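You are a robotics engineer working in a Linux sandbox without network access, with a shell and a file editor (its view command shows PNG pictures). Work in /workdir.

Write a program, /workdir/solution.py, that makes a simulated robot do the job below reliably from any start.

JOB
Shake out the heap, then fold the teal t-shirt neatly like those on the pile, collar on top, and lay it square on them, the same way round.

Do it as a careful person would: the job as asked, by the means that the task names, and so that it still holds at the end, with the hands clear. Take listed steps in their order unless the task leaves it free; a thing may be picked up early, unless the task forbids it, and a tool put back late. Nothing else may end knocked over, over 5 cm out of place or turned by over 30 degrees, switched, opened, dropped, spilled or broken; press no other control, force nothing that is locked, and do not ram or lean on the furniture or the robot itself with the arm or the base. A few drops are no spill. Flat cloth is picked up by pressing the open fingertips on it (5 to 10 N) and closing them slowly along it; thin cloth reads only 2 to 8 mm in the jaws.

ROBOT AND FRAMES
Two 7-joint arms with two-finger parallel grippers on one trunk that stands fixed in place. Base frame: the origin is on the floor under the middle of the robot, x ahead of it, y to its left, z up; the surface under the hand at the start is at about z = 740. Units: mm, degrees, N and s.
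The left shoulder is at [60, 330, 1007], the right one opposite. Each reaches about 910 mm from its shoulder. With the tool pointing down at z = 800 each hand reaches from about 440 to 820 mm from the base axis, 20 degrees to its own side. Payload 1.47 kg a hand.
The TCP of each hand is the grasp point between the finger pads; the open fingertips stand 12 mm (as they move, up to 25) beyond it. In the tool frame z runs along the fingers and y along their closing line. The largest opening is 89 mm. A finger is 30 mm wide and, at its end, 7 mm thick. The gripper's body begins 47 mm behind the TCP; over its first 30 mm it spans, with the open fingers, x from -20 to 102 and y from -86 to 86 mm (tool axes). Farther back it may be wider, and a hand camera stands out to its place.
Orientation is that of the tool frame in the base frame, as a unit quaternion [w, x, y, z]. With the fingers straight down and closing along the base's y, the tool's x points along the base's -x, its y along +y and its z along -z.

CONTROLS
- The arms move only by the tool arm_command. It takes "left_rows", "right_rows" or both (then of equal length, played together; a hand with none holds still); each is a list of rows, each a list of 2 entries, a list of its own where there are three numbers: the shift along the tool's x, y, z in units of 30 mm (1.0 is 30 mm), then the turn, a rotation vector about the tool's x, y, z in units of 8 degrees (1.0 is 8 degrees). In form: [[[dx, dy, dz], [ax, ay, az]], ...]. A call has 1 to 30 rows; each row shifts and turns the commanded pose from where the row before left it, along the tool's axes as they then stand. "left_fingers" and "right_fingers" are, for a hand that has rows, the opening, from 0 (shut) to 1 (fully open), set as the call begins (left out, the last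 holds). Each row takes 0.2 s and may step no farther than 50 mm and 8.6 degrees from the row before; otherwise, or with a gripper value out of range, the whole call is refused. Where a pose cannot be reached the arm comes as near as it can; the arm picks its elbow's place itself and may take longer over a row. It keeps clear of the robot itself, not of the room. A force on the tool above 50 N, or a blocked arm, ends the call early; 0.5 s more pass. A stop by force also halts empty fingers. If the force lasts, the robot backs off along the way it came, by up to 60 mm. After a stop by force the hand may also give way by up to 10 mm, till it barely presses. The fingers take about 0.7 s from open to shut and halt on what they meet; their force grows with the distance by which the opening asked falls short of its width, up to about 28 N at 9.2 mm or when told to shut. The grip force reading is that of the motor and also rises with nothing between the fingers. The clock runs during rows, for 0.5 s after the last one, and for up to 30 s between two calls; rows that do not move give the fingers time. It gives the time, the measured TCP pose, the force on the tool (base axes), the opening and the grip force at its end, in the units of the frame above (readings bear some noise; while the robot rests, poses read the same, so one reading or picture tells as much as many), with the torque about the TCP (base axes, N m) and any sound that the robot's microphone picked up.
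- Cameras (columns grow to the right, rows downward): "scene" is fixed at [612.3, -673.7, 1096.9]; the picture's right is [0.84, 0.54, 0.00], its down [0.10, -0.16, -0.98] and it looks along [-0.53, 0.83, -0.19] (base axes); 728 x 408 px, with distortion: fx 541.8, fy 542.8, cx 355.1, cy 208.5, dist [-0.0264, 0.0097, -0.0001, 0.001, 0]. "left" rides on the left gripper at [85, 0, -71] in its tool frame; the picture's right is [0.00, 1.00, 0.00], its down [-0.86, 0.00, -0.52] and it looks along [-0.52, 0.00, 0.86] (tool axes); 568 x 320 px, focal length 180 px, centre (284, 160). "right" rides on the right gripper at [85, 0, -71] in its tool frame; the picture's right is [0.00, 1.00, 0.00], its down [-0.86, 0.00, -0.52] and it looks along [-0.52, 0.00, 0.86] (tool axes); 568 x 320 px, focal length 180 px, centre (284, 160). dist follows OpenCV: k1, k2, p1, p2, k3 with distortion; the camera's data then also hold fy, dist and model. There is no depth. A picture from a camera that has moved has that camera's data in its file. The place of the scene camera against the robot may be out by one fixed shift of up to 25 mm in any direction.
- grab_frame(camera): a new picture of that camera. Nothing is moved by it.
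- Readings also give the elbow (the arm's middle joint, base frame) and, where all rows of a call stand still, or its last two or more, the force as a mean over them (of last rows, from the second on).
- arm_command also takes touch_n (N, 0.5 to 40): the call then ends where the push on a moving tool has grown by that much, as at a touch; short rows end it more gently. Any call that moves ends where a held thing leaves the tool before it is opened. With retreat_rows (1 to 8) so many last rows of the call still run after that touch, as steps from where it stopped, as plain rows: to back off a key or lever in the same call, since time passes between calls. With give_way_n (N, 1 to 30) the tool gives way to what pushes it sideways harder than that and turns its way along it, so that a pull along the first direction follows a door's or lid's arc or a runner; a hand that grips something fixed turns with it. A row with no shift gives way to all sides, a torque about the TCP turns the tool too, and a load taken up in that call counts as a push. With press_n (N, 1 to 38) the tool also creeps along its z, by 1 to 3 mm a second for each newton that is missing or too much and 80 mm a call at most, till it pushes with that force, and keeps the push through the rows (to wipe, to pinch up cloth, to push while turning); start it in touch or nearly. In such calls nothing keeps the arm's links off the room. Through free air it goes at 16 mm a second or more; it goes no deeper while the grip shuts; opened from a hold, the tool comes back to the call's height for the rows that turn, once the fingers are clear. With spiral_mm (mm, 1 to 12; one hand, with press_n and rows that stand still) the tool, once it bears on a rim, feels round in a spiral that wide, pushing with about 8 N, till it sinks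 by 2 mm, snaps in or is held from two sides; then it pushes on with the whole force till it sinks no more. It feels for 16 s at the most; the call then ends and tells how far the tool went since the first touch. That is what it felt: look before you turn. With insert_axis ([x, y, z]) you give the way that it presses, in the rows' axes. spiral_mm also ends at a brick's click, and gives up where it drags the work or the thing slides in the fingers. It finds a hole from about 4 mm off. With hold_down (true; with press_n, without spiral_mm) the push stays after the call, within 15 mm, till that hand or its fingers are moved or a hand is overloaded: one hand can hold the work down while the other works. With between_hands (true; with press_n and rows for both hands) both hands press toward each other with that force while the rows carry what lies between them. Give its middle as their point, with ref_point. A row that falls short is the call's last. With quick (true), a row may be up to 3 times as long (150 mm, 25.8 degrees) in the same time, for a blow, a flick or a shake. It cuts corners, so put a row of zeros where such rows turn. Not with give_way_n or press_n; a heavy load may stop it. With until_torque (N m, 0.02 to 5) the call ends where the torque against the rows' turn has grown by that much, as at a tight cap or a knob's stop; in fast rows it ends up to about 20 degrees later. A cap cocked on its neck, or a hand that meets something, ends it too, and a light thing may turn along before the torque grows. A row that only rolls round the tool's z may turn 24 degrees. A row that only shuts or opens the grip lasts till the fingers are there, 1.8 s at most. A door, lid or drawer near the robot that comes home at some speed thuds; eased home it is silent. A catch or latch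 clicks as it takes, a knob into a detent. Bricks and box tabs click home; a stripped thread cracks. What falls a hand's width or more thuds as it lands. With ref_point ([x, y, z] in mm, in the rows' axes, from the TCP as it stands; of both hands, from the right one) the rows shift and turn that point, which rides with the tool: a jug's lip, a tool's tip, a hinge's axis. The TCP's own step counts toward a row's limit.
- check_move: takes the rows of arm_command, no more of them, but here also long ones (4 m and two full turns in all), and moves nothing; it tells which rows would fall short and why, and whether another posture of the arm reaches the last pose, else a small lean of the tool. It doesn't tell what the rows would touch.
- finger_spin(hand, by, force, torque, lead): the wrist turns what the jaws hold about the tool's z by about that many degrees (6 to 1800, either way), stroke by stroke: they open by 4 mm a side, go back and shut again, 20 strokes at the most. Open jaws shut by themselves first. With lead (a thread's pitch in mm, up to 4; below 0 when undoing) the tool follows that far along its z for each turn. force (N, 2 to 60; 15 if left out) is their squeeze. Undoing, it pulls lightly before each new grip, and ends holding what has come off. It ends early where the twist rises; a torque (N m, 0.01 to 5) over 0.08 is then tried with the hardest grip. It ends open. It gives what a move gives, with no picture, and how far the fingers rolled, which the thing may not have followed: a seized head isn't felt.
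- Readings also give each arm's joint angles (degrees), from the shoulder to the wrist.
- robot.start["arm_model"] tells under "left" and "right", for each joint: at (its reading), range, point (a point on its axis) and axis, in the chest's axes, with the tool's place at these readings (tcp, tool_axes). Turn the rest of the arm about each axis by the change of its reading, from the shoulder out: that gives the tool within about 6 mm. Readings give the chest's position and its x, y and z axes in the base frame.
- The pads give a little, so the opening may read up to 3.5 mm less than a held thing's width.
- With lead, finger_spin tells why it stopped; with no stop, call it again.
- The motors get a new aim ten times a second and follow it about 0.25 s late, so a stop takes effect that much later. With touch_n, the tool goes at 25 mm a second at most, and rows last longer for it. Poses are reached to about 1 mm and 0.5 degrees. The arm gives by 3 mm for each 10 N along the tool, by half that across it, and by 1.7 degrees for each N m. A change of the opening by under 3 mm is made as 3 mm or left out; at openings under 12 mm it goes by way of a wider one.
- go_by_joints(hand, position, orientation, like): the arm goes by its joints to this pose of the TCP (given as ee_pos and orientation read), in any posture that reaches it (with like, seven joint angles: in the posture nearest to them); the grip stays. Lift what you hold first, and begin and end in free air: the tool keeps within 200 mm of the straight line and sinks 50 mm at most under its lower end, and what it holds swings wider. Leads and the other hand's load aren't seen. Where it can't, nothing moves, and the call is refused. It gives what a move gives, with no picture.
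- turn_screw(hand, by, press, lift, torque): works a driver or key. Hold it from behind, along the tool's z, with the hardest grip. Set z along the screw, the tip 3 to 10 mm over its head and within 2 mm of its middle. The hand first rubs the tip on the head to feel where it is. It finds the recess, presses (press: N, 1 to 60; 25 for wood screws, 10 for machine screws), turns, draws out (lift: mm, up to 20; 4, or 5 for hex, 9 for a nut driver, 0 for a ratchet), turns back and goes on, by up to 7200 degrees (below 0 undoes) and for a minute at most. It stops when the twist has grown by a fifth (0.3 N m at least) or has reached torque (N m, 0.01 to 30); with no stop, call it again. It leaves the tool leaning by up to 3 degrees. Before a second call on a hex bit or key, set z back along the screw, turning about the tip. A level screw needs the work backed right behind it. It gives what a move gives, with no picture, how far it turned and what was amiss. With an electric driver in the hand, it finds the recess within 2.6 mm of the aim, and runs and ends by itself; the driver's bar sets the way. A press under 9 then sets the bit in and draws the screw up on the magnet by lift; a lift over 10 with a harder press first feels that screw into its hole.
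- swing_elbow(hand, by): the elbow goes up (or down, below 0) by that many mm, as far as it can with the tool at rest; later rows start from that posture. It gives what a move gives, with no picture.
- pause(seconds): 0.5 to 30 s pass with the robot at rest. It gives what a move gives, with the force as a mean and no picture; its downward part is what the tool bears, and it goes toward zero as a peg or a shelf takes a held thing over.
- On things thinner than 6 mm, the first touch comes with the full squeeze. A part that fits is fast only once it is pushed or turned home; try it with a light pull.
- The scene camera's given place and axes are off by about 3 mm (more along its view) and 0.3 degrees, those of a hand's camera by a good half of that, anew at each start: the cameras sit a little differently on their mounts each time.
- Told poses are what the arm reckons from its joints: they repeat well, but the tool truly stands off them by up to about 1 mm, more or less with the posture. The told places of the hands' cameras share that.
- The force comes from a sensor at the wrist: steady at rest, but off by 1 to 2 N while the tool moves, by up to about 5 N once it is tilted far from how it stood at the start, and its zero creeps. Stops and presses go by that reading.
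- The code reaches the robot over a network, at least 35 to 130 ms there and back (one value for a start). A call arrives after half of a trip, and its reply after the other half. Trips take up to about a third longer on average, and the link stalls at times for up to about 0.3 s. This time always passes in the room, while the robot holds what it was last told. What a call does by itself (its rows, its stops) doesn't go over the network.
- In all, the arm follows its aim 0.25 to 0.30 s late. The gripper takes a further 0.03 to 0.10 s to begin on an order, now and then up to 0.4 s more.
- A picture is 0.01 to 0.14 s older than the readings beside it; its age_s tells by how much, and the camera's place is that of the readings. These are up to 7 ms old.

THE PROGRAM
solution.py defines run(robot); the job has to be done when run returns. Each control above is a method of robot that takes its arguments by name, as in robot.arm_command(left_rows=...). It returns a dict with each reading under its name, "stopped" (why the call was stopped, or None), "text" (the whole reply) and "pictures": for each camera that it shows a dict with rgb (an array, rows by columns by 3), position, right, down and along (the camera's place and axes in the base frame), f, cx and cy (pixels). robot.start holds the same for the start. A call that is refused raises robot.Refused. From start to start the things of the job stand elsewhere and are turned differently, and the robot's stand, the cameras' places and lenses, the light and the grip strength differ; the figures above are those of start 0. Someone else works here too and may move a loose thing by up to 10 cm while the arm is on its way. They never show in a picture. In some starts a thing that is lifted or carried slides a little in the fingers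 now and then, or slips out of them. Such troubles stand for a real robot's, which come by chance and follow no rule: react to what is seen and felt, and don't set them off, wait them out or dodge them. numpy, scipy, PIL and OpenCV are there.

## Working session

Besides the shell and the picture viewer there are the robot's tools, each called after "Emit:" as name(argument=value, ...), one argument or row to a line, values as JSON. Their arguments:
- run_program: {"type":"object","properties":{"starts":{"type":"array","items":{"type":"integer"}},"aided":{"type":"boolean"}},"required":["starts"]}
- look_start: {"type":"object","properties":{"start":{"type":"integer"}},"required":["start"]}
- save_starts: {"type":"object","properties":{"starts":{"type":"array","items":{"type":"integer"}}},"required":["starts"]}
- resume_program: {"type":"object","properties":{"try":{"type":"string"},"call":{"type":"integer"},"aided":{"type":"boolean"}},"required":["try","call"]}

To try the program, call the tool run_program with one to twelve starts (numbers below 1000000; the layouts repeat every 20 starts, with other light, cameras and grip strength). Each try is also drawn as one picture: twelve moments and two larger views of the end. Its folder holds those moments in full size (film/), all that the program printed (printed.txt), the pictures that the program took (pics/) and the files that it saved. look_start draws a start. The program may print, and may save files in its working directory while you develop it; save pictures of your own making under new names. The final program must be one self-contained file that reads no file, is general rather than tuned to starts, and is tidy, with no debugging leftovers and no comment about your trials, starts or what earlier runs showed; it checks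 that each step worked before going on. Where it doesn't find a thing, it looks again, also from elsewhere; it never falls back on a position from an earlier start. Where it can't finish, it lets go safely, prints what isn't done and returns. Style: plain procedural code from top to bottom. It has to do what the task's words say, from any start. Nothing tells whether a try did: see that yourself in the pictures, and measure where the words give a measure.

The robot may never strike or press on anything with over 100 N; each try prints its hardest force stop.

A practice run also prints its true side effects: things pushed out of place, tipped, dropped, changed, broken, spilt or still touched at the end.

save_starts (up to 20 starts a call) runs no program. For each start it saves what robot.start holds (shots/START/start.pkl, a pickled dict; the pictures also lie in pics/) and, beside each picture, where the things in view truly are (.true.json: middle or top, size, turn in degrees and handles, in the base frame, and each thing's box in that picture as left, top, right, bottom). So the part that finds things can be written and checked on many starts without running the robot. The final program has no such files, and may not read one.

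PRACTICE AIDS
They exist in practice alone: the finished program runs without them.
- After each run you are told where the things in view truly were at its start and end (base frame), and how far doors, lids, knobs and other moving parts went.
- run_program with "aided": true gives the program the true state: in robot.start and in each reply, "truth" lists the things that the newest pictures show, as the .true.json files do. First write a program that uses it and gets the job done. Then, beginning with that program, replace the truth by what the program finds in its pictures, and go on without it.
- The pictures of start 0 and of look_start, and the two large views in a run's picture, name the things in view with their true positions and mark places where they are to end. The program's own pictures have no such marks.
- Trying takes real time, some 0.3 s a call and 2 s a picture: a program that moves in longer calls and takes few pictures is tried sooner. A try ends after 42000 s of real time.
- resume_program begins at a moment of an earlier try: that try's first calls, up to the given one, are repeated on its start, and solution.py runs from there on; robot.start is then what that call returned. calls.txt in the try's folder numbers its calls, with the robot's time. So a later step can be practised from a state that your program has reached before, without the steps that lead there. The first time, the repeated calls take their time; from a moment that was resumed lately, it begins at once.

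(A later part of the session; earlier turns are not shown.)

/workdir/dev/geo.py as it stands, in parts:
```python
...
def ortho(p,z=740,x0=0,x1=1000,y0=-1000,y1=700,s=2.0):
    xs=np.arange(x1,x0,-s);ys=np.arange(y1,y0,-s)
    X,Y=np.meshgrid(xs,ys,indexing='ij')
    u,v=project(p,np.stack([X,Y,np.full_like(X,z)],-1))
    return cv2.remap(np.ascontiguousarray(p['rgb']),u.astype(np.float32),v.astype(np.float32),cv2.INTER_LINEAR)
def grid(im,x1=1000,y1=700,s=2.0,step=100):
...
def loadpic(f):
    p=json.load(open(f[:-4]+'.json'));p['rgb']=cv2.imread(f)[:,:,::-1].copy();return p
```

```bash
cd /workdir; cat dev/exp005.py; ls runs/005_start3 runs/005_start3/pics runs/005_start3/film; cat runs/005_start3/calls.txt
```

```text
import numpy as np, cv2, time, pickle
from scipy.spatial.transform import Rotation as Rot
S={}
HANDS=('left','right')
SH={'left':np.array([60.,330,1007]),'right':np.array([60.,-330,1007])}
TABLE=740.
def V(*a): return np.array(a,float)
def unit(v): return np.asarray(v,float)/np.linalg.norm(v)
def meas(h):
    r=S['r'];q=r[h+'_orientation']
    return np.array(r[h+'_ee_pos'],float),Rot.from_quat([q[1],q[2],q[3],q[0]]).as_matrix()
def quat(R):
    q=Rot.from_matrix(R).as_quat();return [float(q[3]),float(q[0]),float(q[1]),float(q[2])]
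def rotv(a,deg): return Rot.from_rotvec(unit(a)*np.radians(deg)).as_matrix()
def dirv(a): return V(np.cos(np.radians(a)),np.sin(np.radians(a)),0)
def azim(h,p): return np.degrees(np.arctan2(p[1]-SH[h][1],p[0]-SH[h][0]))
def leaned(yaw,az,tilt): return rotv(dirv(az-90),tilt)@rotv([0,0,1],yaw)@np.diag([1.,-1,-1])
def stretch(h,p,R):
    z=R[:,2];b=p-247*z;r=dirv(azim(h,p));n=np.cross(z,np.cross(V(0,0,1),r));n=n/np.linalg.norm(n)
    return np.linalg.norm(b-76*n-SH[h])
def ori(h,p,yaw=None,az=None,t0=0,lim=605):
    p=np.asarray(p,float)
    az=azim(h,p) if az is None else az
    yaw=az if yaw is None else yaw
    ts=np.arange(t0,135,3.);d=[stretch(h,p,leaned(yaw,az,t)) for t in ts]
    ok=[t for t,e in zip(ts,d) if e<=max(lim,min(d)+8)]
    return leaned(yaw,az,ok[0])
def log(tag):
    r=S['r']
    print(f"[{tag}] t={r['t']} wall={time.time()-S['t0']:.0f} stop={r['stopped']}")
    for h in HANDS:
        if h+'_ee_pos' in r: print('    ',h[0],r[h+'_ee_pos'],'F',r[h+'_contact_force'],'op',r[h+'_opening'],'J',r[h+'_joint angles'],'err',np.round(np.linalg.norm(meas(h)[0]-S['cmd'][h][0]),1))
def rows_of(p,R,poses):
    out=[]
    for q,Q in poses:
        out.append([list(map(float,R.T@(q-p)/30)),list(map(float,np.degrees(Rot.from_matrix(R.T@Q).as_rotvec())/8))])
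        p,R=q,Q
    return out
def sync(hs):
    for h in hs: S['cmd'][h]=meas(h)
def play(paths,fingers={},**kw):
    n=len(next(iter(paths.values())))
    for i in range(0,n,30):
        a=dict(kw)
        for h,ps in paths.items():
            a[h+'_rows']=rows_of(*S['cmd'][h],ps[i:i+30]);S['cmd'][h]=ps[i:i+30][-1]
            if h in fingers: a[h+'_fingers']=fingers[h]
        S['r']=S['robot'].arm_command(**a)
        if S['r']['stopped'] or 'press_n' in kw: sync(paths)
        if S['r']['stopped']: break
    return S['r']
def go(ways,step=48,fingers={},**kw):
    """ways: list of dict hand->(p,R) (optionally 'step')"""
    hs=[h for h in HANDS if any(h in w for w in ways)]
    cur={h:S['cmd'][h] for h in hs};paths={h:[] for h in hs}
    quick=max([step]+[w.get('step',0) for w in ways])>50
    for w in ways:
        st=w.get('step',step);turn=8.3 if not quick else min(24,max(8.3,st/6))
        n=w.get('n',1);seg={}
        for h in hs:
            p,R=cur[h];q,Q=w.get(h,cur[h]);q=np.array(q,float);Q=R if Q is None else Q
            rv=Rot.from_matrix(R.T@Q).as_rotvec();seg[h]=(p,R,q,rv);cur[h]=(q,Q)
            n=max(n,int(np.ceil(np.linalg.norm(q-p)/st)),int(np.ceil(np.degrees(np.linalg.norm(rv))/turn)))
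        for h,(p,R,q,rv) in seg.items():
            paths[h]+=[(p+(q-p)*t,R@Rot.from_rotvec(rv*t).as_matrix()) for t in np.arange(1,n+1)/n]
    if quick: kw['quick']=True
    return play(paths,fingers,**kw)
def at(h,p,**k): return {h:(V(*p),ori(h,p,**k))}
def grip(n=3,kw={},**f):
    return play({h:[S['cmd'][h]]*n for h in f},f,**kw)
def gbj(h,p,R,like):
    S['r']=S['robot'].go_by_joints(hand=h,position=list(map(float,p)),orientation=quat(R),like=like);S['cmd'][h]=(V(*p),R)
def snap(c):
    r=S['robot'].grab_frame(camera=c)
    t=[t for t in r.get('truth',[]) if 'lab' in t['name']]
    if t:
        S['T']=t[0];print('   truth',c,t[0]['own_corners'],'neck',t[0]['neck'],'open',t[0]['lies_open'],'top',t[0]['top_z'])
    return r['pictures'][c]
def teal(rgb):
    f=np.log(cv2.GaussianBlur(np.asarray(rgb),(0,0),.8).astype(np.float32)+4)
    m=((2*f[...,1]-f[...,0]-f[...,2]>.22)&(f[...,1]-f[...,0]>.25)).astype(np.uint8)
    return cv2.morphologyEx(m,cv2.MORPH_OPEN,np.ones((3,3),np.uint8))
def onplane(p,u,v,z=TABLE+4):
    d=np.asarray(p['along'])+np.outer((u-p['cx'])/p['f'],p['right'])+np.outer((v-p['cy'])/p['f'],p['down'])
    k=(z-p['position'][2])/np.minimum(d[:,2],-1e-3)
    return np.asarray(p['position'])+d*k[:,None]
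def init(robot):
    S['robot']=robot;S['r']=robot.start;S['t0']=time.time();S['cmd']={};sync(HANDS)
def cloth_pts(c,ymax=45):
    p=snap(c);v,u=np.nonzero(teal(p['rgb']));P=onplane(p,u,v)
    return P[(P[:,1]<ymax)&(P[:,1]>-900)&(P[:,0]>0)&(P[:,0]<900)]
def tip(P,d,inset=28):
    s=P@d;e=np.sort(s)[-5];q=P[s>e-2*inset].mean(0)
    t=P[s>e-8].mean(0)
    return t+unit(q-t)*inset
def pinch(tg,K):
    """tg: hand->(xy,yaw)"""
    w1={};w2={};w3={}
    for h,(q,yaw) in tg.items():
        p=V(q[0],q[1],TABLE+26);az=None
        if stretch(h,p,leaned(yaw,0,0))>630:
            a=azim(h,p);az=yaw=a+np.clip((yaw-a+90)%180-90,-30,30)
        R=ori(h,p,yaw=yaw,az=az,lim=630)
        dz=15*np.sqrt(max(0,1-R[2,2]**2))+24.6*(-R[2,2])-(6 if K['op']>.7 else 0)
        p[2]=TABLE+dz
        w1[h]=(p+V(0,0,90),R);w2[h]=(p+V(0,0,20),R);w3[h]=(p+V(0,0,K['dz']),R)
    go([dict(w1,step=100),dict(w2,step=45),dict(w3,step=12)],fingers={h:K['op'] for h in tg});log('down')
    if K['press']:
        for h in tg: grip(4,dict(press_n=7),**{h:0})
    else: grip(3,**{h:0 for h in tg})
    log('shut')
def run(robot):
    init(robot)
    xs=[385.6,461.7,461.9,387.2,390.8,389.2,518.2,392.0,442.7,387.4,460.7,462.1]
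    k=int(np.argmin(np.abs(np.array(xs)-robot.start['left_ee_pos'][0])))
    K=dict(op=[.45,.6,.45][k%3],press=k%2==0,dz=[2,1][k%2],shake=k%4<2)
    print(k,K)
    c=[t for t in robot.start['truth'] if 'lab' in t['name']][0]
    LP=V(400,230,1150);LR=leaned(70,-110,12)
    gbj('left',LP,LR,[15,-20,0,110,0,80,-80]);log('L')
    x,y,_=c['centre'];x+=[0,25,-25][k//4];y+=[0,20,-20,0][k%4]
    p=V(x,y,1050);gbj('right',p,ori('right',p),[35,-30,0,120,0,70,0]);log('R')
    go([{'right':(V(x,y,900),None)},{'right':(V(x,y,835),None),'step':25}],fingers={'right':.55});log('heap')
    grip(right=0);log('shut')
    def lift(y,z):
        w=[{'right':(S['cmd']['right'][0]+V(0,0,120),None),'step':60},at('right',(480,-330,1250),t0=30),at('right',(480,y,z),t0=70,lim=636)]
        if K['shake']:
            for dz in (-130,0,-130,0): w+=[{'right':(V(480,y,z+dz),None),'step':140},{}]
        go(w+[{'n':3}],step=90);log('hang');snap('left');snap('scene')
    lift(-150,1600)
    go([at('right',(480,-420,1200),t0=30),at('right',(480,-720,900))],step=70);log('laid')
    grip(2,right=.6)
    go([{'right':(S['cmd']['right'][0]+V(0,0,100),None)},at('right',(480,-250,1130),yaw=60,t0=0)],step=110);log('look')
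    P=cloth_pts('right');q=tip(P,V(0,1,0));print('tip',q)
    pinch({'right':(q,90)},K)
    lift(-150,1710)
    if S['r']['right_opening']<.7: print('lost');return
    go([at('right',(480,-480,1350),t0=50)],step=70);log('laid2')
    go([{'left':(V(480,40,1020),leaned(80,-100,0))}],step=100);log('look2')
    P=cloth_pts('left');snap('scene');q=tip(P,V(0,1,0));print('tip',q)
    pinch({'left':(q,45)},K)
    go([{'left':(S['cmd']['left'][0]+V(0,0,120),None),'step':60},{**at('left',(540,40,1400),t0=50),**at('right',(540,-690,1400),t0=50,az=-30)}],step=90);log('both up')
    if S['r']['left_opening']<.7: print('lost');return
    go([{'left':(V(540,140,1400),None),'right':(V(540,-790,1400),None)}],step=10,touch_n=4);log('taut');snap('scene');snap('left')
    L=S['cmd']['left'][0][1]-S['cmd']['right'][0][1];print('span',L)
    L=min(L-15,830)
    go([{**at('left',(330,0,1330),t0=20),**at('right',(330,-L,1330),t0=20)},{'n':2},
        {**at('left',(720,30,800),az=-25),**at('right',(720,30-L,800),az=-30)}],step=60);log('laid3')
    grip(2,left=.6,right=.6)
    go([{h:(S['cmd'][h][0]+V(-20,0,100),None) for h in HANDS},{**at('left',(420,-50,1200),t0=20),**at('right',(480,-450,1200),t0=20,az=0)}],step=110);log('look3')
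    snap('left');snap('scene');snap('right')
    C=np.array(S['T']['own_corners'])
    i=int(np.argmax(C[:2,0]));A=C[i];sl=C[2:];B=sl[np.argmin(sl[:,0])];m=V(*S['T']['centre'])
    pts=sorted([A,B],key=lambda p:-p[1]);pts=[p+unit(m-p)*30 for p in pts];print('pick',pts)
    if np.linalg.norm(pts[0][:2]-SH['left'][:2])>840 or np.linalg.norm(pts[0]-pts[1])<250 or np.linalg.norm(pts[1][:2]-SH['right'][:2])<250: print('cannot');return
    pinch({h:(p,azim(h,p)) for h,p in zip(HANDS,pts)},K)
    go([{**{h:(S['cmd'][h][0]+V(0,0,120),None) for h in HANDS},'step':60},{**at('left',(480,-40,1520),t0=60),**at('right',(480,-600,1520),t0=60)}],step=90);log('both up')
    go([{'left':(V(480,50,1520),None),'right':(V(480,-690,1520),None)}],step=10,touch_n=4);log('taut');snap('scene')
    L=S['cmd']['left'][0][1]-S['cmd']['right'][0][1]-10;print('span',L)
    go([{**at('left',(270,-30,1450),t0=30),**at('right',(270,-30-L,1450),t0=30)},{'n':2},
        {**at('left',(780,0,800),az=-25),**at('right',(780,-L,800),az=-25)}],step=60);log('laid4')
    grip(2,left=.6,right=.6)
    go([{h:(S['cmd'][h][0]+V(-20,0,100),None) for h in HANDS},{**at('left',(420,-50,1200),t0=20),**at('right',(480,-450,1200),t0=20,az=0)}],step=110);log('look4')
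    snap('left');snap('scene');snap('right')
runs/005_start3:
pics
printed.txt
solution.py

runs/005_start3/pics:
000_left.json
000_left.png
000_right.json
000_right.png
000_scene.json
000_scene.pngls: cannot access 'runs/005_start3/film': No such file or directory
cat: runs/005_start3/calls.txt: No such file or directory
```

View /workdir/v/d1.png

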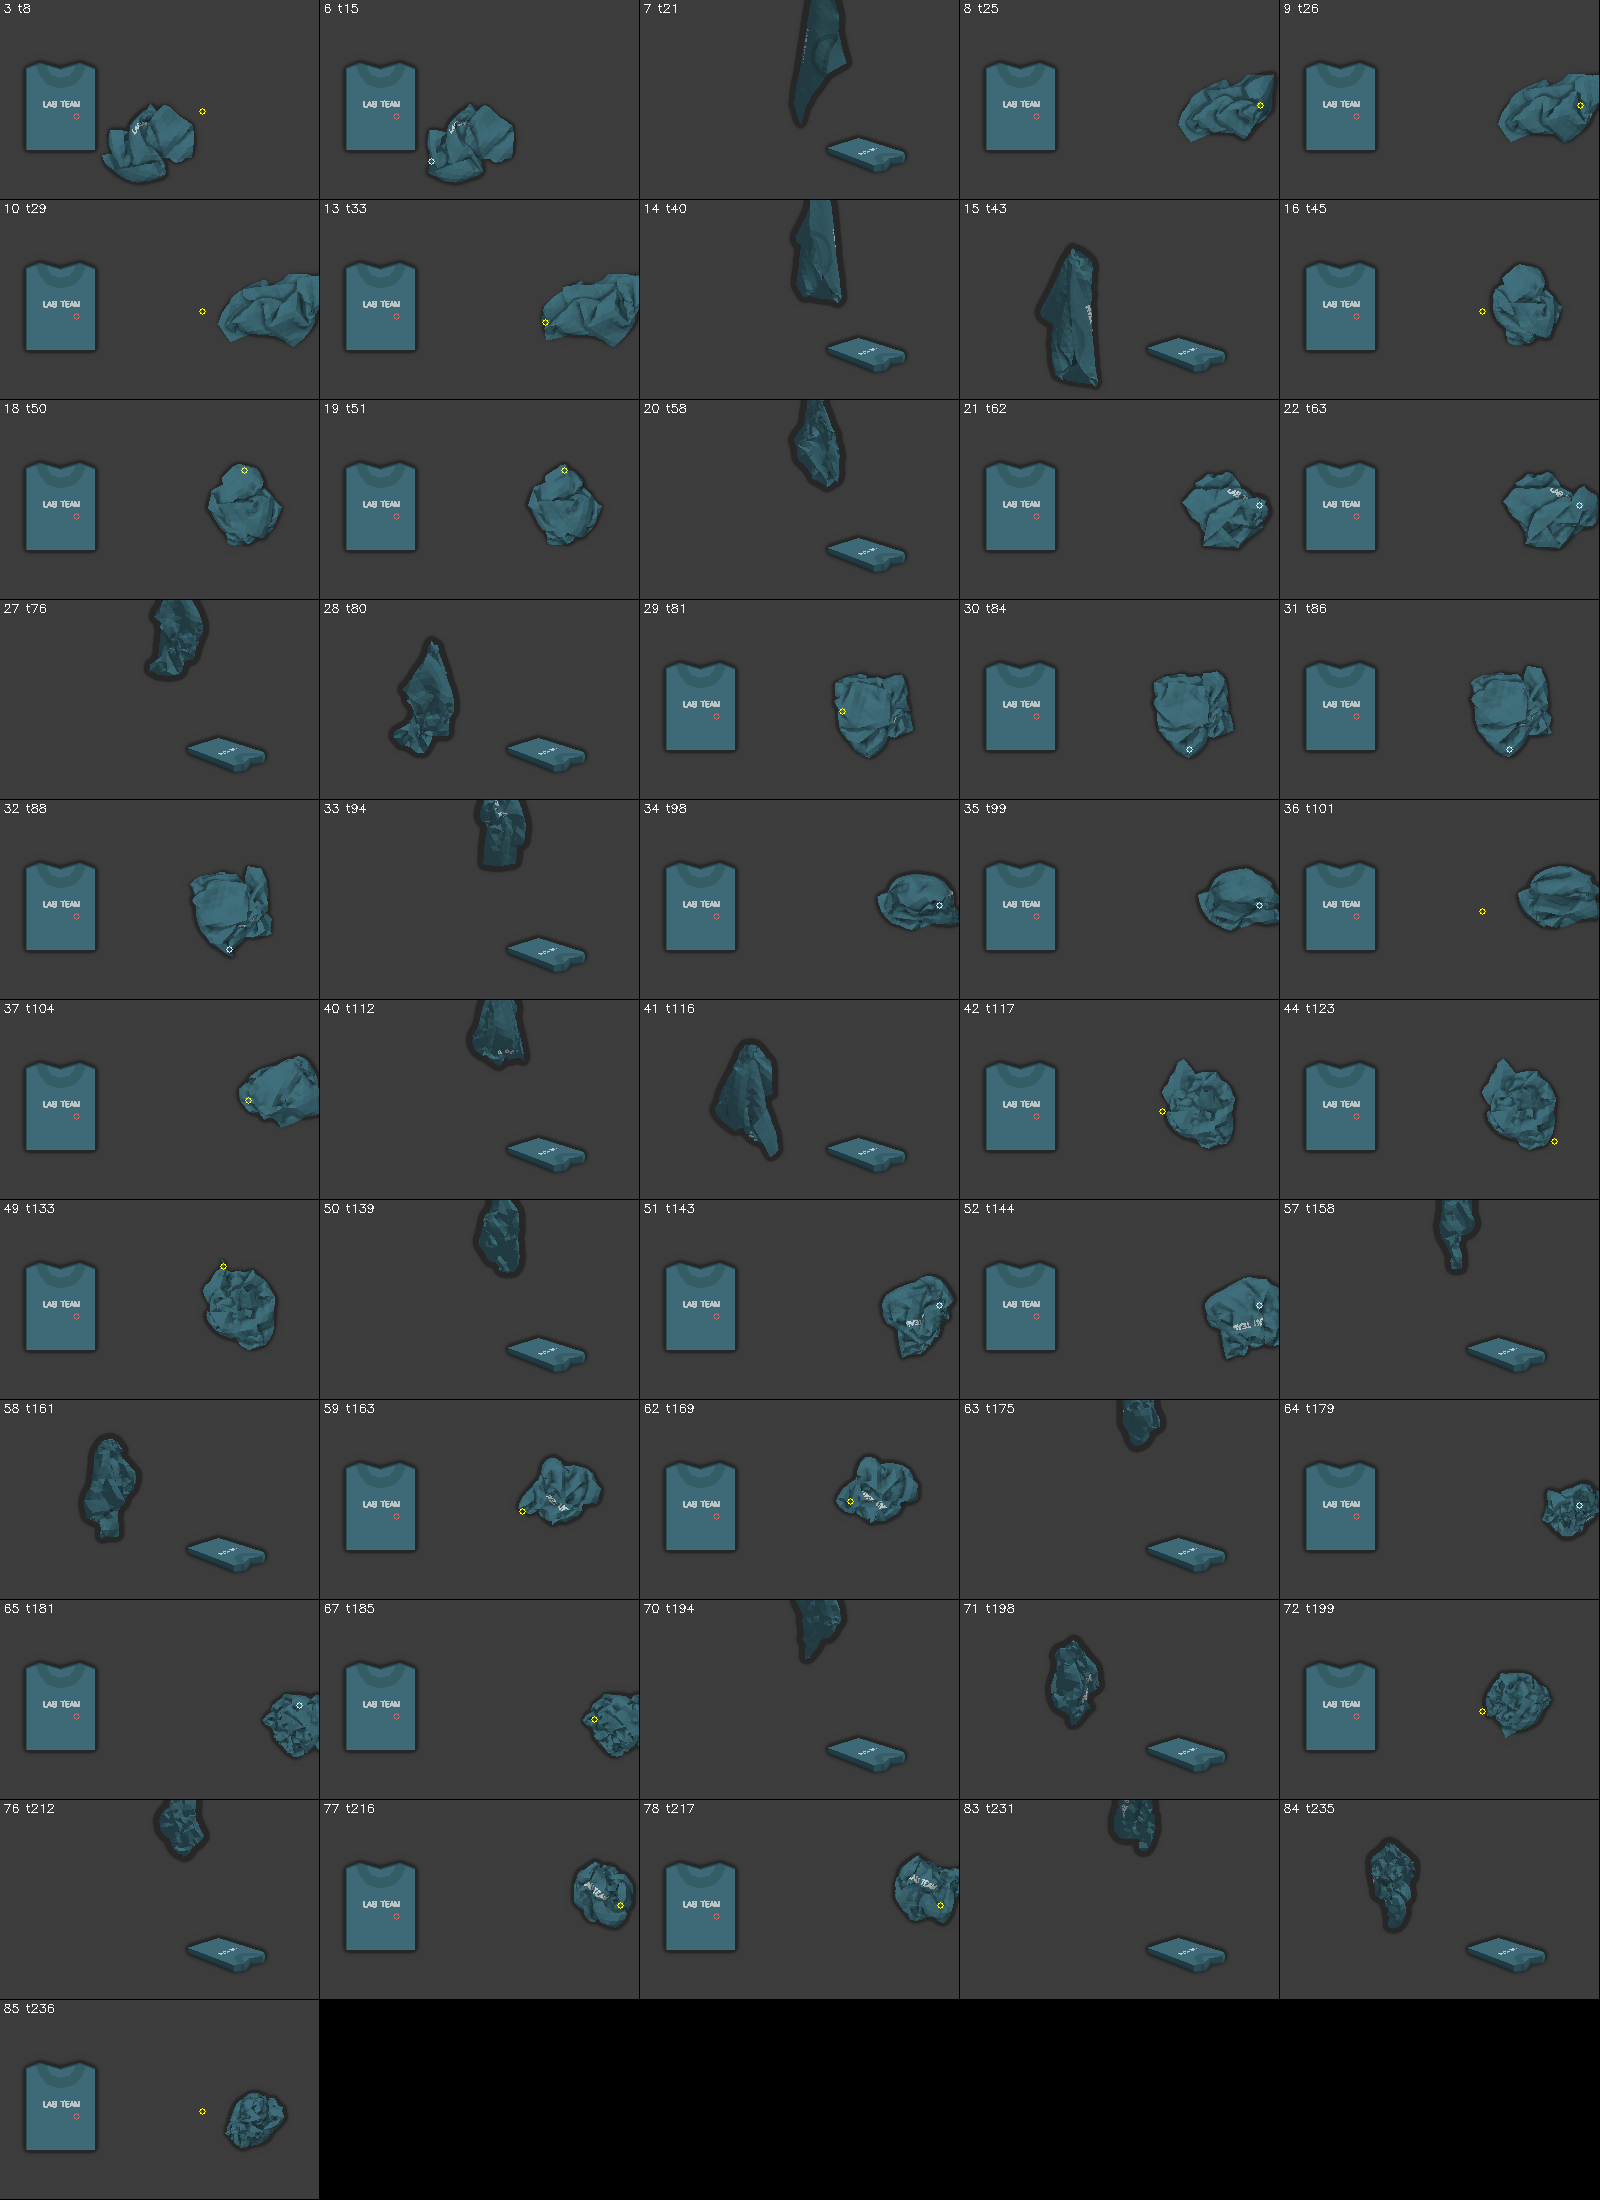

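View /workdir/start0/pics/000_scene.png

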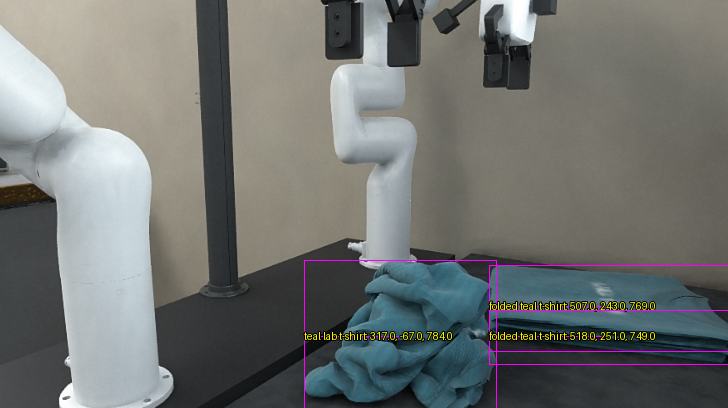

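```bash
cd /workdir; for k in 0 1 2 4 5 6 7 8 9 10 11; do echo == $k $(ls runs/005_start$k/pics/*.png | xargs -n1 basename | tr '\n' ' '); done; cat runs/005_start0/calls.txt; cat dev/geo.py; grep -v "^     " runs/005_start0/printed.txt
```

```text
== 0 000_left.png 000_right.png 000_scene.png 008_left.png 009_scene.png 014_right.png 021_left.png 022_scene.png 025_left.png 026_scene.png 032_scene.png 033_left.png 038_left.png 039_scene.png 040_right.png 048_scene.png 053_left.png 054_scene.png 055_right.png
== 1 000_left.png 000_right.png 000_scene.png 008_left.png 009_scene.png 014_right.png 019_left.png 020_scene.png 023_left.png 024_scene.png 030_scene.png 031_left.png 036_left.png 037_scene.png 038_right.png 044_scene.png 049_left.png 050_scene.png 051_right.png
== 2 000_left.png 000_right.png 000_scene.png 008_left.png 009_scene.png 014_right.png 019_left.png 020_scene.png 023_left.png 024_scene.png
== 4 000_left.png 000_right.png 000_scene.png 008_left.png 009_scene.png 014_right.png 020_left.png 021_scene.png 024_left.png 025_scene.png 032_scene.png 033_left.png 038_left.png 039_scene.png 040_right.png 048_scene.png 053_left.png 054_scene.png 055_right.png
== 5 000_left.png 000_right.png 000_scene.png
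== 6 000_left.png 000_right.png 000_scene.png 008_left.png 009_scene.png 014_right.png 019_left.png 020_scene.png 023_left.png 024_scene.png
== 7 000_left.png 000_right.png 000_scene.png 008_left.png 009_scene.png 014_right.png 020_left.png 021_scene.png 024_left.png 025_scene.png 032_scene.png 033_left.png 038_left.png 039_scene.png 040_right.png 046_scene.png 051_left.png 052_scene.png 053_right.png
== 8 000_left.png 000_right.png 000_scene.png 008_left.png 009_scene.png 014_right.png 020_left.png 021_scene.png 024_left.png 025_scene.png 031_scene.png 032_left.png 037_left.png 038_scene.png 039_right.png 047_scene.png 052_left.png 053_scene.png 054_right.png
== 9 000_left.png 000_right.png 000_scene.png 008_left.png 009_scene.png 014_right.png 020_left.png 021_scene.png 024_left.png 025_scene.png 031_scene.png 032_left.png 037_left.png 038_scene.png 039_right.png
== 10 000_left.png 000_right.png 000_scene.png 008_left.png 009_scene.png 014_right.png 019_left.png 020_scene.png 023_left.png 024_scene.png
== 11 000_left.png 000_right.png 000_scene.png 008_left.png 009_scene.png 014_right.png 019_left.png 020_scene.png 023_left.png 024_scene.png 030_scene.png 031_left.png 036_left.png 037_scene.png 038_right.png 044_scene.png 049_left.png 050_scene.png 051_right.png
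1 4.3 s go_by_joints
2 7.8 s go_by_joints
3 9.8 s arm_command
4 12.1 s arm_command
5 18.6 s arm_command
6 18.7 s grab_frame
7 18.9 s grab_frame
8 23.2 s arm_command
9 25.4 s arm_command
10 28.2 s arm_command
11 28.4 s grab_frame
12 31.4 s arm_command
13 37.7 s arm_command
14 44.8 s arm_command
15 44.9 s grab_frame
16 45.1 s grab_frame
17 47.9 s arm_command
18 49.3 s arm_command
19 49.4 s grab_frame
20 49.5 s grab_frame
21 53.2 s arm_command
22 55.0 s arm_command
23 57.6 s arm_command
24 59.7 s arm_command
25 59.8 s grab_frame
26 59.9 s grab_frame
27 64.0 s arm_command
28 66.8 s arm_command
29 69.0 s arm_command
30 69.1 s grab_frame
31 69.3 s grab_frame
32 69.4 s grab_frame
33 72.4 s arm_command
34 78.7 s arm_command
35 84.9 s arm_command
36 88.2 s arm_command
37 89.7 s arm_command
38 89.8 s grab_frame
39 94.5 s arm_command
40 96.0 s arm_command
41 98.6 s arm_command
42 98.8 s grab_frame
43 98.9 s grab_frame
44 99.0 s grab_frame
import pickle,numpy as np,cv2,json
def project(p,P):
    d=np.asarray(P,float)-np.asarray(p['position'])
    x=d@np.asarray(p['right']);y=d@np.asarray(p['down']);z=d@np.asarray(p['along'])
    zz=np.where(z>1,z,1)
    x=x/zz;y=y/zz
    if 'dist' in p:
        k1,k2,p1,p2,k3=p['dist'];r2=x*x+y*y
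        g=1+k1*r2+k2*r2*r2+k3*r2**3
        x,y=x*g+2*p1*x*y+p2*(r2+2*x*x),y*g+p1*(r2+2*y*y)+2*p2*x*y
    u=p['cx']+p['f']*x;v=p['cy']+p.get('fy',p['f'])*y
    return np.where(z>1,u,-1e4),np.where(z>1,v,-1e4)
def ortho(p,z=740,x0=0,x1=1000,y0=-1000,y1=700,s=2.0):
    xs=np.arange(x1,x0,-s);ys=np.arange(y1,y0,-s)
    X,Y=np.meshgrid(xs,ys,indexing='ij')
    u,v=project(p,np.stack([X,Y,np.full_like(X,z)],-1))
    return cv2.remap(np.ascontiguousarray(p['rgb']),u.astype(np.float32),v.astype(np.float32),cv2.INTER_LINEAR)
def grid(im,x1=1000,y1=700,s=2.0,step=100):
    im=im.copy();h,w=im.shape[:2];ov=im.copy()
    for x in range(int(x1//step*step),int(x1-h*s),-step):
        r=int((x1-x)/s);cv2.line(ov,(0,r),(w,r),(255,255,0),1)
    for y in range(int(y1//step*step),int(y1-w*s),-step):
        c=int((y1-y)/s);cv2.line(ov,(c,0),(c,h),(255,255,0),1)
    im=cv2.addWeighted(im,.8,ov,.2,0)
    for x in range(int(x1//step*step),int(x1-h*s),-step):
        r=int((x1-x)/s);cv2.putText(im,str(x),(2,r-2),0,.35,(255,255,0),1)
    for y in range(int(y1//step*step),int(y1-w*s),-step):
        c=int((y1-y)/s);cv2.putText(im,str(y),(c+2,h-4),0,.35,(255,255,0),1)
    return im
def loadpic(f):
    p=json.load(open(f[:-4]+'.json'));p['rgb']=cv2.imread(f)[:,:,::-1].copy();return p
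0 {'op': 0.45, 'press': True, 'dz': 2, 'shake': True}
[L] t=4.3 wall=12 stop=None
[R] t=7.8 wall=23 stop=None
[heap] t=9.8 wall=134 stop=None
[shut] t=12.1 wall=423 stop=None
[hang] t=18.6 wall=837 stop=None
   truth left [[478.0, -125.0, 1296.0], [476.0, -187.0, 1259.0], [608.0, -163.0, 1191.0], [476.0, -84.0, 1204.0]] neck [577.0, -101.0, 1249.0] open 0.09 top 1610.0
   truth scene [[480.0, -125.0, 1295.0], [476.0, -185.0, 1259.0], [608.0, -164.0, 1191.0], [477.0, -83.0, 1204.0]] neck [579.0, -100.0, 1249.0] open 0.09 top 1610.0
[laid] t=23.2 wall=1098 stop=None
[look] t=28.2 wall=1229 stop=None
   truth right [[433.0, -519.0, 746.0], [393.0, -551.0, 742.0], [556.0, -488.0, 741.0], [458.0, -398.0, 741.0]] neck [550.0, -473.0, 755.0] open 0.19 top 810.0
tip [ 477.70809064 -416.18047034  744.        ]
[down] t=31.4 wall=1359 stop=None
[shut] t=37.7 wall=1720 stop=None
[hang] t=44.8 wall=1959 stop=None
   truth left [[524.0, -109.0, 1163.0], [413.0, -77.0, 943.0], [562.0, -117.0, 1042.0], [509.0, -130.0, 1728.0]] neck [559.0, -196.0, 1383.0] open 0.09 top 1734.0
   truth scene [[524.0, -110.0, 1163.0], [413.0, -80.0, 943.0], [563.0, -118.0, 1042.0], [509.0, -130.0, 1728.0]] neck [559.0, -196.0, 1383.0] open 0.09 top 1734.0
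[laid2] t=47.9 wall=2050 stop=None
[look2] t=49.3 wall=2090 stop=None
   truth left [[467.0, -460.0, 791.0], [437.0, -288.0, 742.0], [538.0, -399.0, 750.0], [519.0, -491.0, 1335.0]] neck [532.0, -522.0, 999.0] open 0.12 top 1353.0
   truth scene [[467.0, -460.0, 791.0], [437.0, -288.0, 742.0], [538.0, -399.0, 750.0], [519.0, -491.0, 1336.0]] neck [534.0, -522.0, 999.0] open 0.12 top 1353.0
tip [ 425.60818471 -310.05768541  744.        ]
[down] t=53.2 wall=2204 stop=None
[shut] t=55.0 wall=2267 stop=None
[both up] t=57.6 wall=2355 stop=None
[taut] t=59.7 wall=2412 stop=stopped in row 4 (left hand): the force on the tool changed by as much as was asked; the commanded pose now lies on the row's line, as far along as the tool got
   truth scene [[594.0, -210.0, 1183.0], [540.0, 55.0, 1366.0], [555.0, -231.0, 918.0], [579.0, -725.0, 1388.0]] neck [564.0, -567.0, 1085.0] open 0.13 top 1405.0
   truth left [[595.0, -211.0, 1183.0], [540.0, 56.0, 1366.0], [548.0, -234.0, 920.0], [579.0, -725.0, 1388.0]] neck [564.0, -567.0, 1086.0] open 0.13 top 1405.0
span 765.0
[laid3] t=64.0 wall=2530 stop=None
[look3] t=69.0 wall=2598 stop=None
   truth left [[640.0, -237.0, 742.0], [727.0, 42.0, 748.0], [379.0, -270.0, 744.0], [733.0, -733.0, 749.0]] neck [565.0, -592.0, 742.0] open 0.56 top 789.0
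   truth scene [[640.0, -237.0, 742.0], [727.0, 42.0, 748.0], [379.0, -270.0, 744.0], [733.0, -733.0, 749.0]] neck [565.0, -592.0, 742.0] open 0.56 top 789.0
   truth right [[640.0, -237.0, 742.0], [727.0, 42.0, 748.0], [379.0, -270.0, 744.0], [733.0, -733.0, 749.0]] neck [565.0, -592.0, 742.0] open 0.56 top 789.0
pick [array([720.50710443,  12.71139498, 748.1411499 ]), array([ 406.82517378, -281.19528476,  744.65215251])]
[down] t=72.4 wall=2638 stop=None
[shut] t=84.9 wall=3033 stop=None
[both up] t=88.2 wall=3118 stop=None
[taut] t=89.7 wall=3150 stop=stopped in row 3 (left hand): the force on the tool changed by as much as was asked; the commanded pose now lies on the row's line, as far along as the tool got
   truth scene [[471.0, -66.0, 1085.0], [499.0, -55.0, 1504.0], [505.0, -617.0, 1482.0], [536.0, -462.0, 901.0]] neck [529.0, -666.0, 1200.0] open 0.12 top 1534.0
span 558.9
[laid4] t=94.5 wall=3264 stop=None
[look4] t=98.6 wall=3303 stop=None
   truth left [[508.0, -34.0, 742.0], [808.0, -102.0, 757.0], [793.0, -558.0, 772.0], [315.0, -431.0, 741.0]] neck [550.0, -601.0, 747.0] open 0.67 top 786.0
   truth scene [[508.0, -34.0, 742.0], [808.0, -102.0, 757.0], [793.0, -558.0, 772.0], [315.0, -431.0, 741.0]] neck [550.0, -601.0, 747.0] open 0.67 top 786.0
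   truth right [[508.0, -34.0, 742.0], [808.0, -102.0, 757.0], [793.0, -558.0, 772.0], [315.0, -431.0, 741.0]] neck [550.0, -601.0, 747.0] open 0.67 top 786.0
```

```bash
cd /workdir/dev; cat > mont5.py <<'E'
from geo import *
import glob
rows=[]
for k in (0,1,4,7,8,11):
    fs=sorted(glob.glob(f'../runs/005_start{k}/pics/*.png'));r=[f for f in fs if 'right' in f][1:];l=[f for f in fs if 'left' in f][1:]
    ims=[grid(ortho(loadpic(f),744,150,900,-900,150,2.7),900,150,2.7) for f in (r[0],l[2],r[1],r[2])]
    rows.append(np.hstack(ims))
cv2.imwrite('../v/a.png',np.clip(np.vstack(rows)[:,:,::-1]*1.4,0,255).astype(np.uint8))
E
python mont5.py
```

```text
(no output)
```

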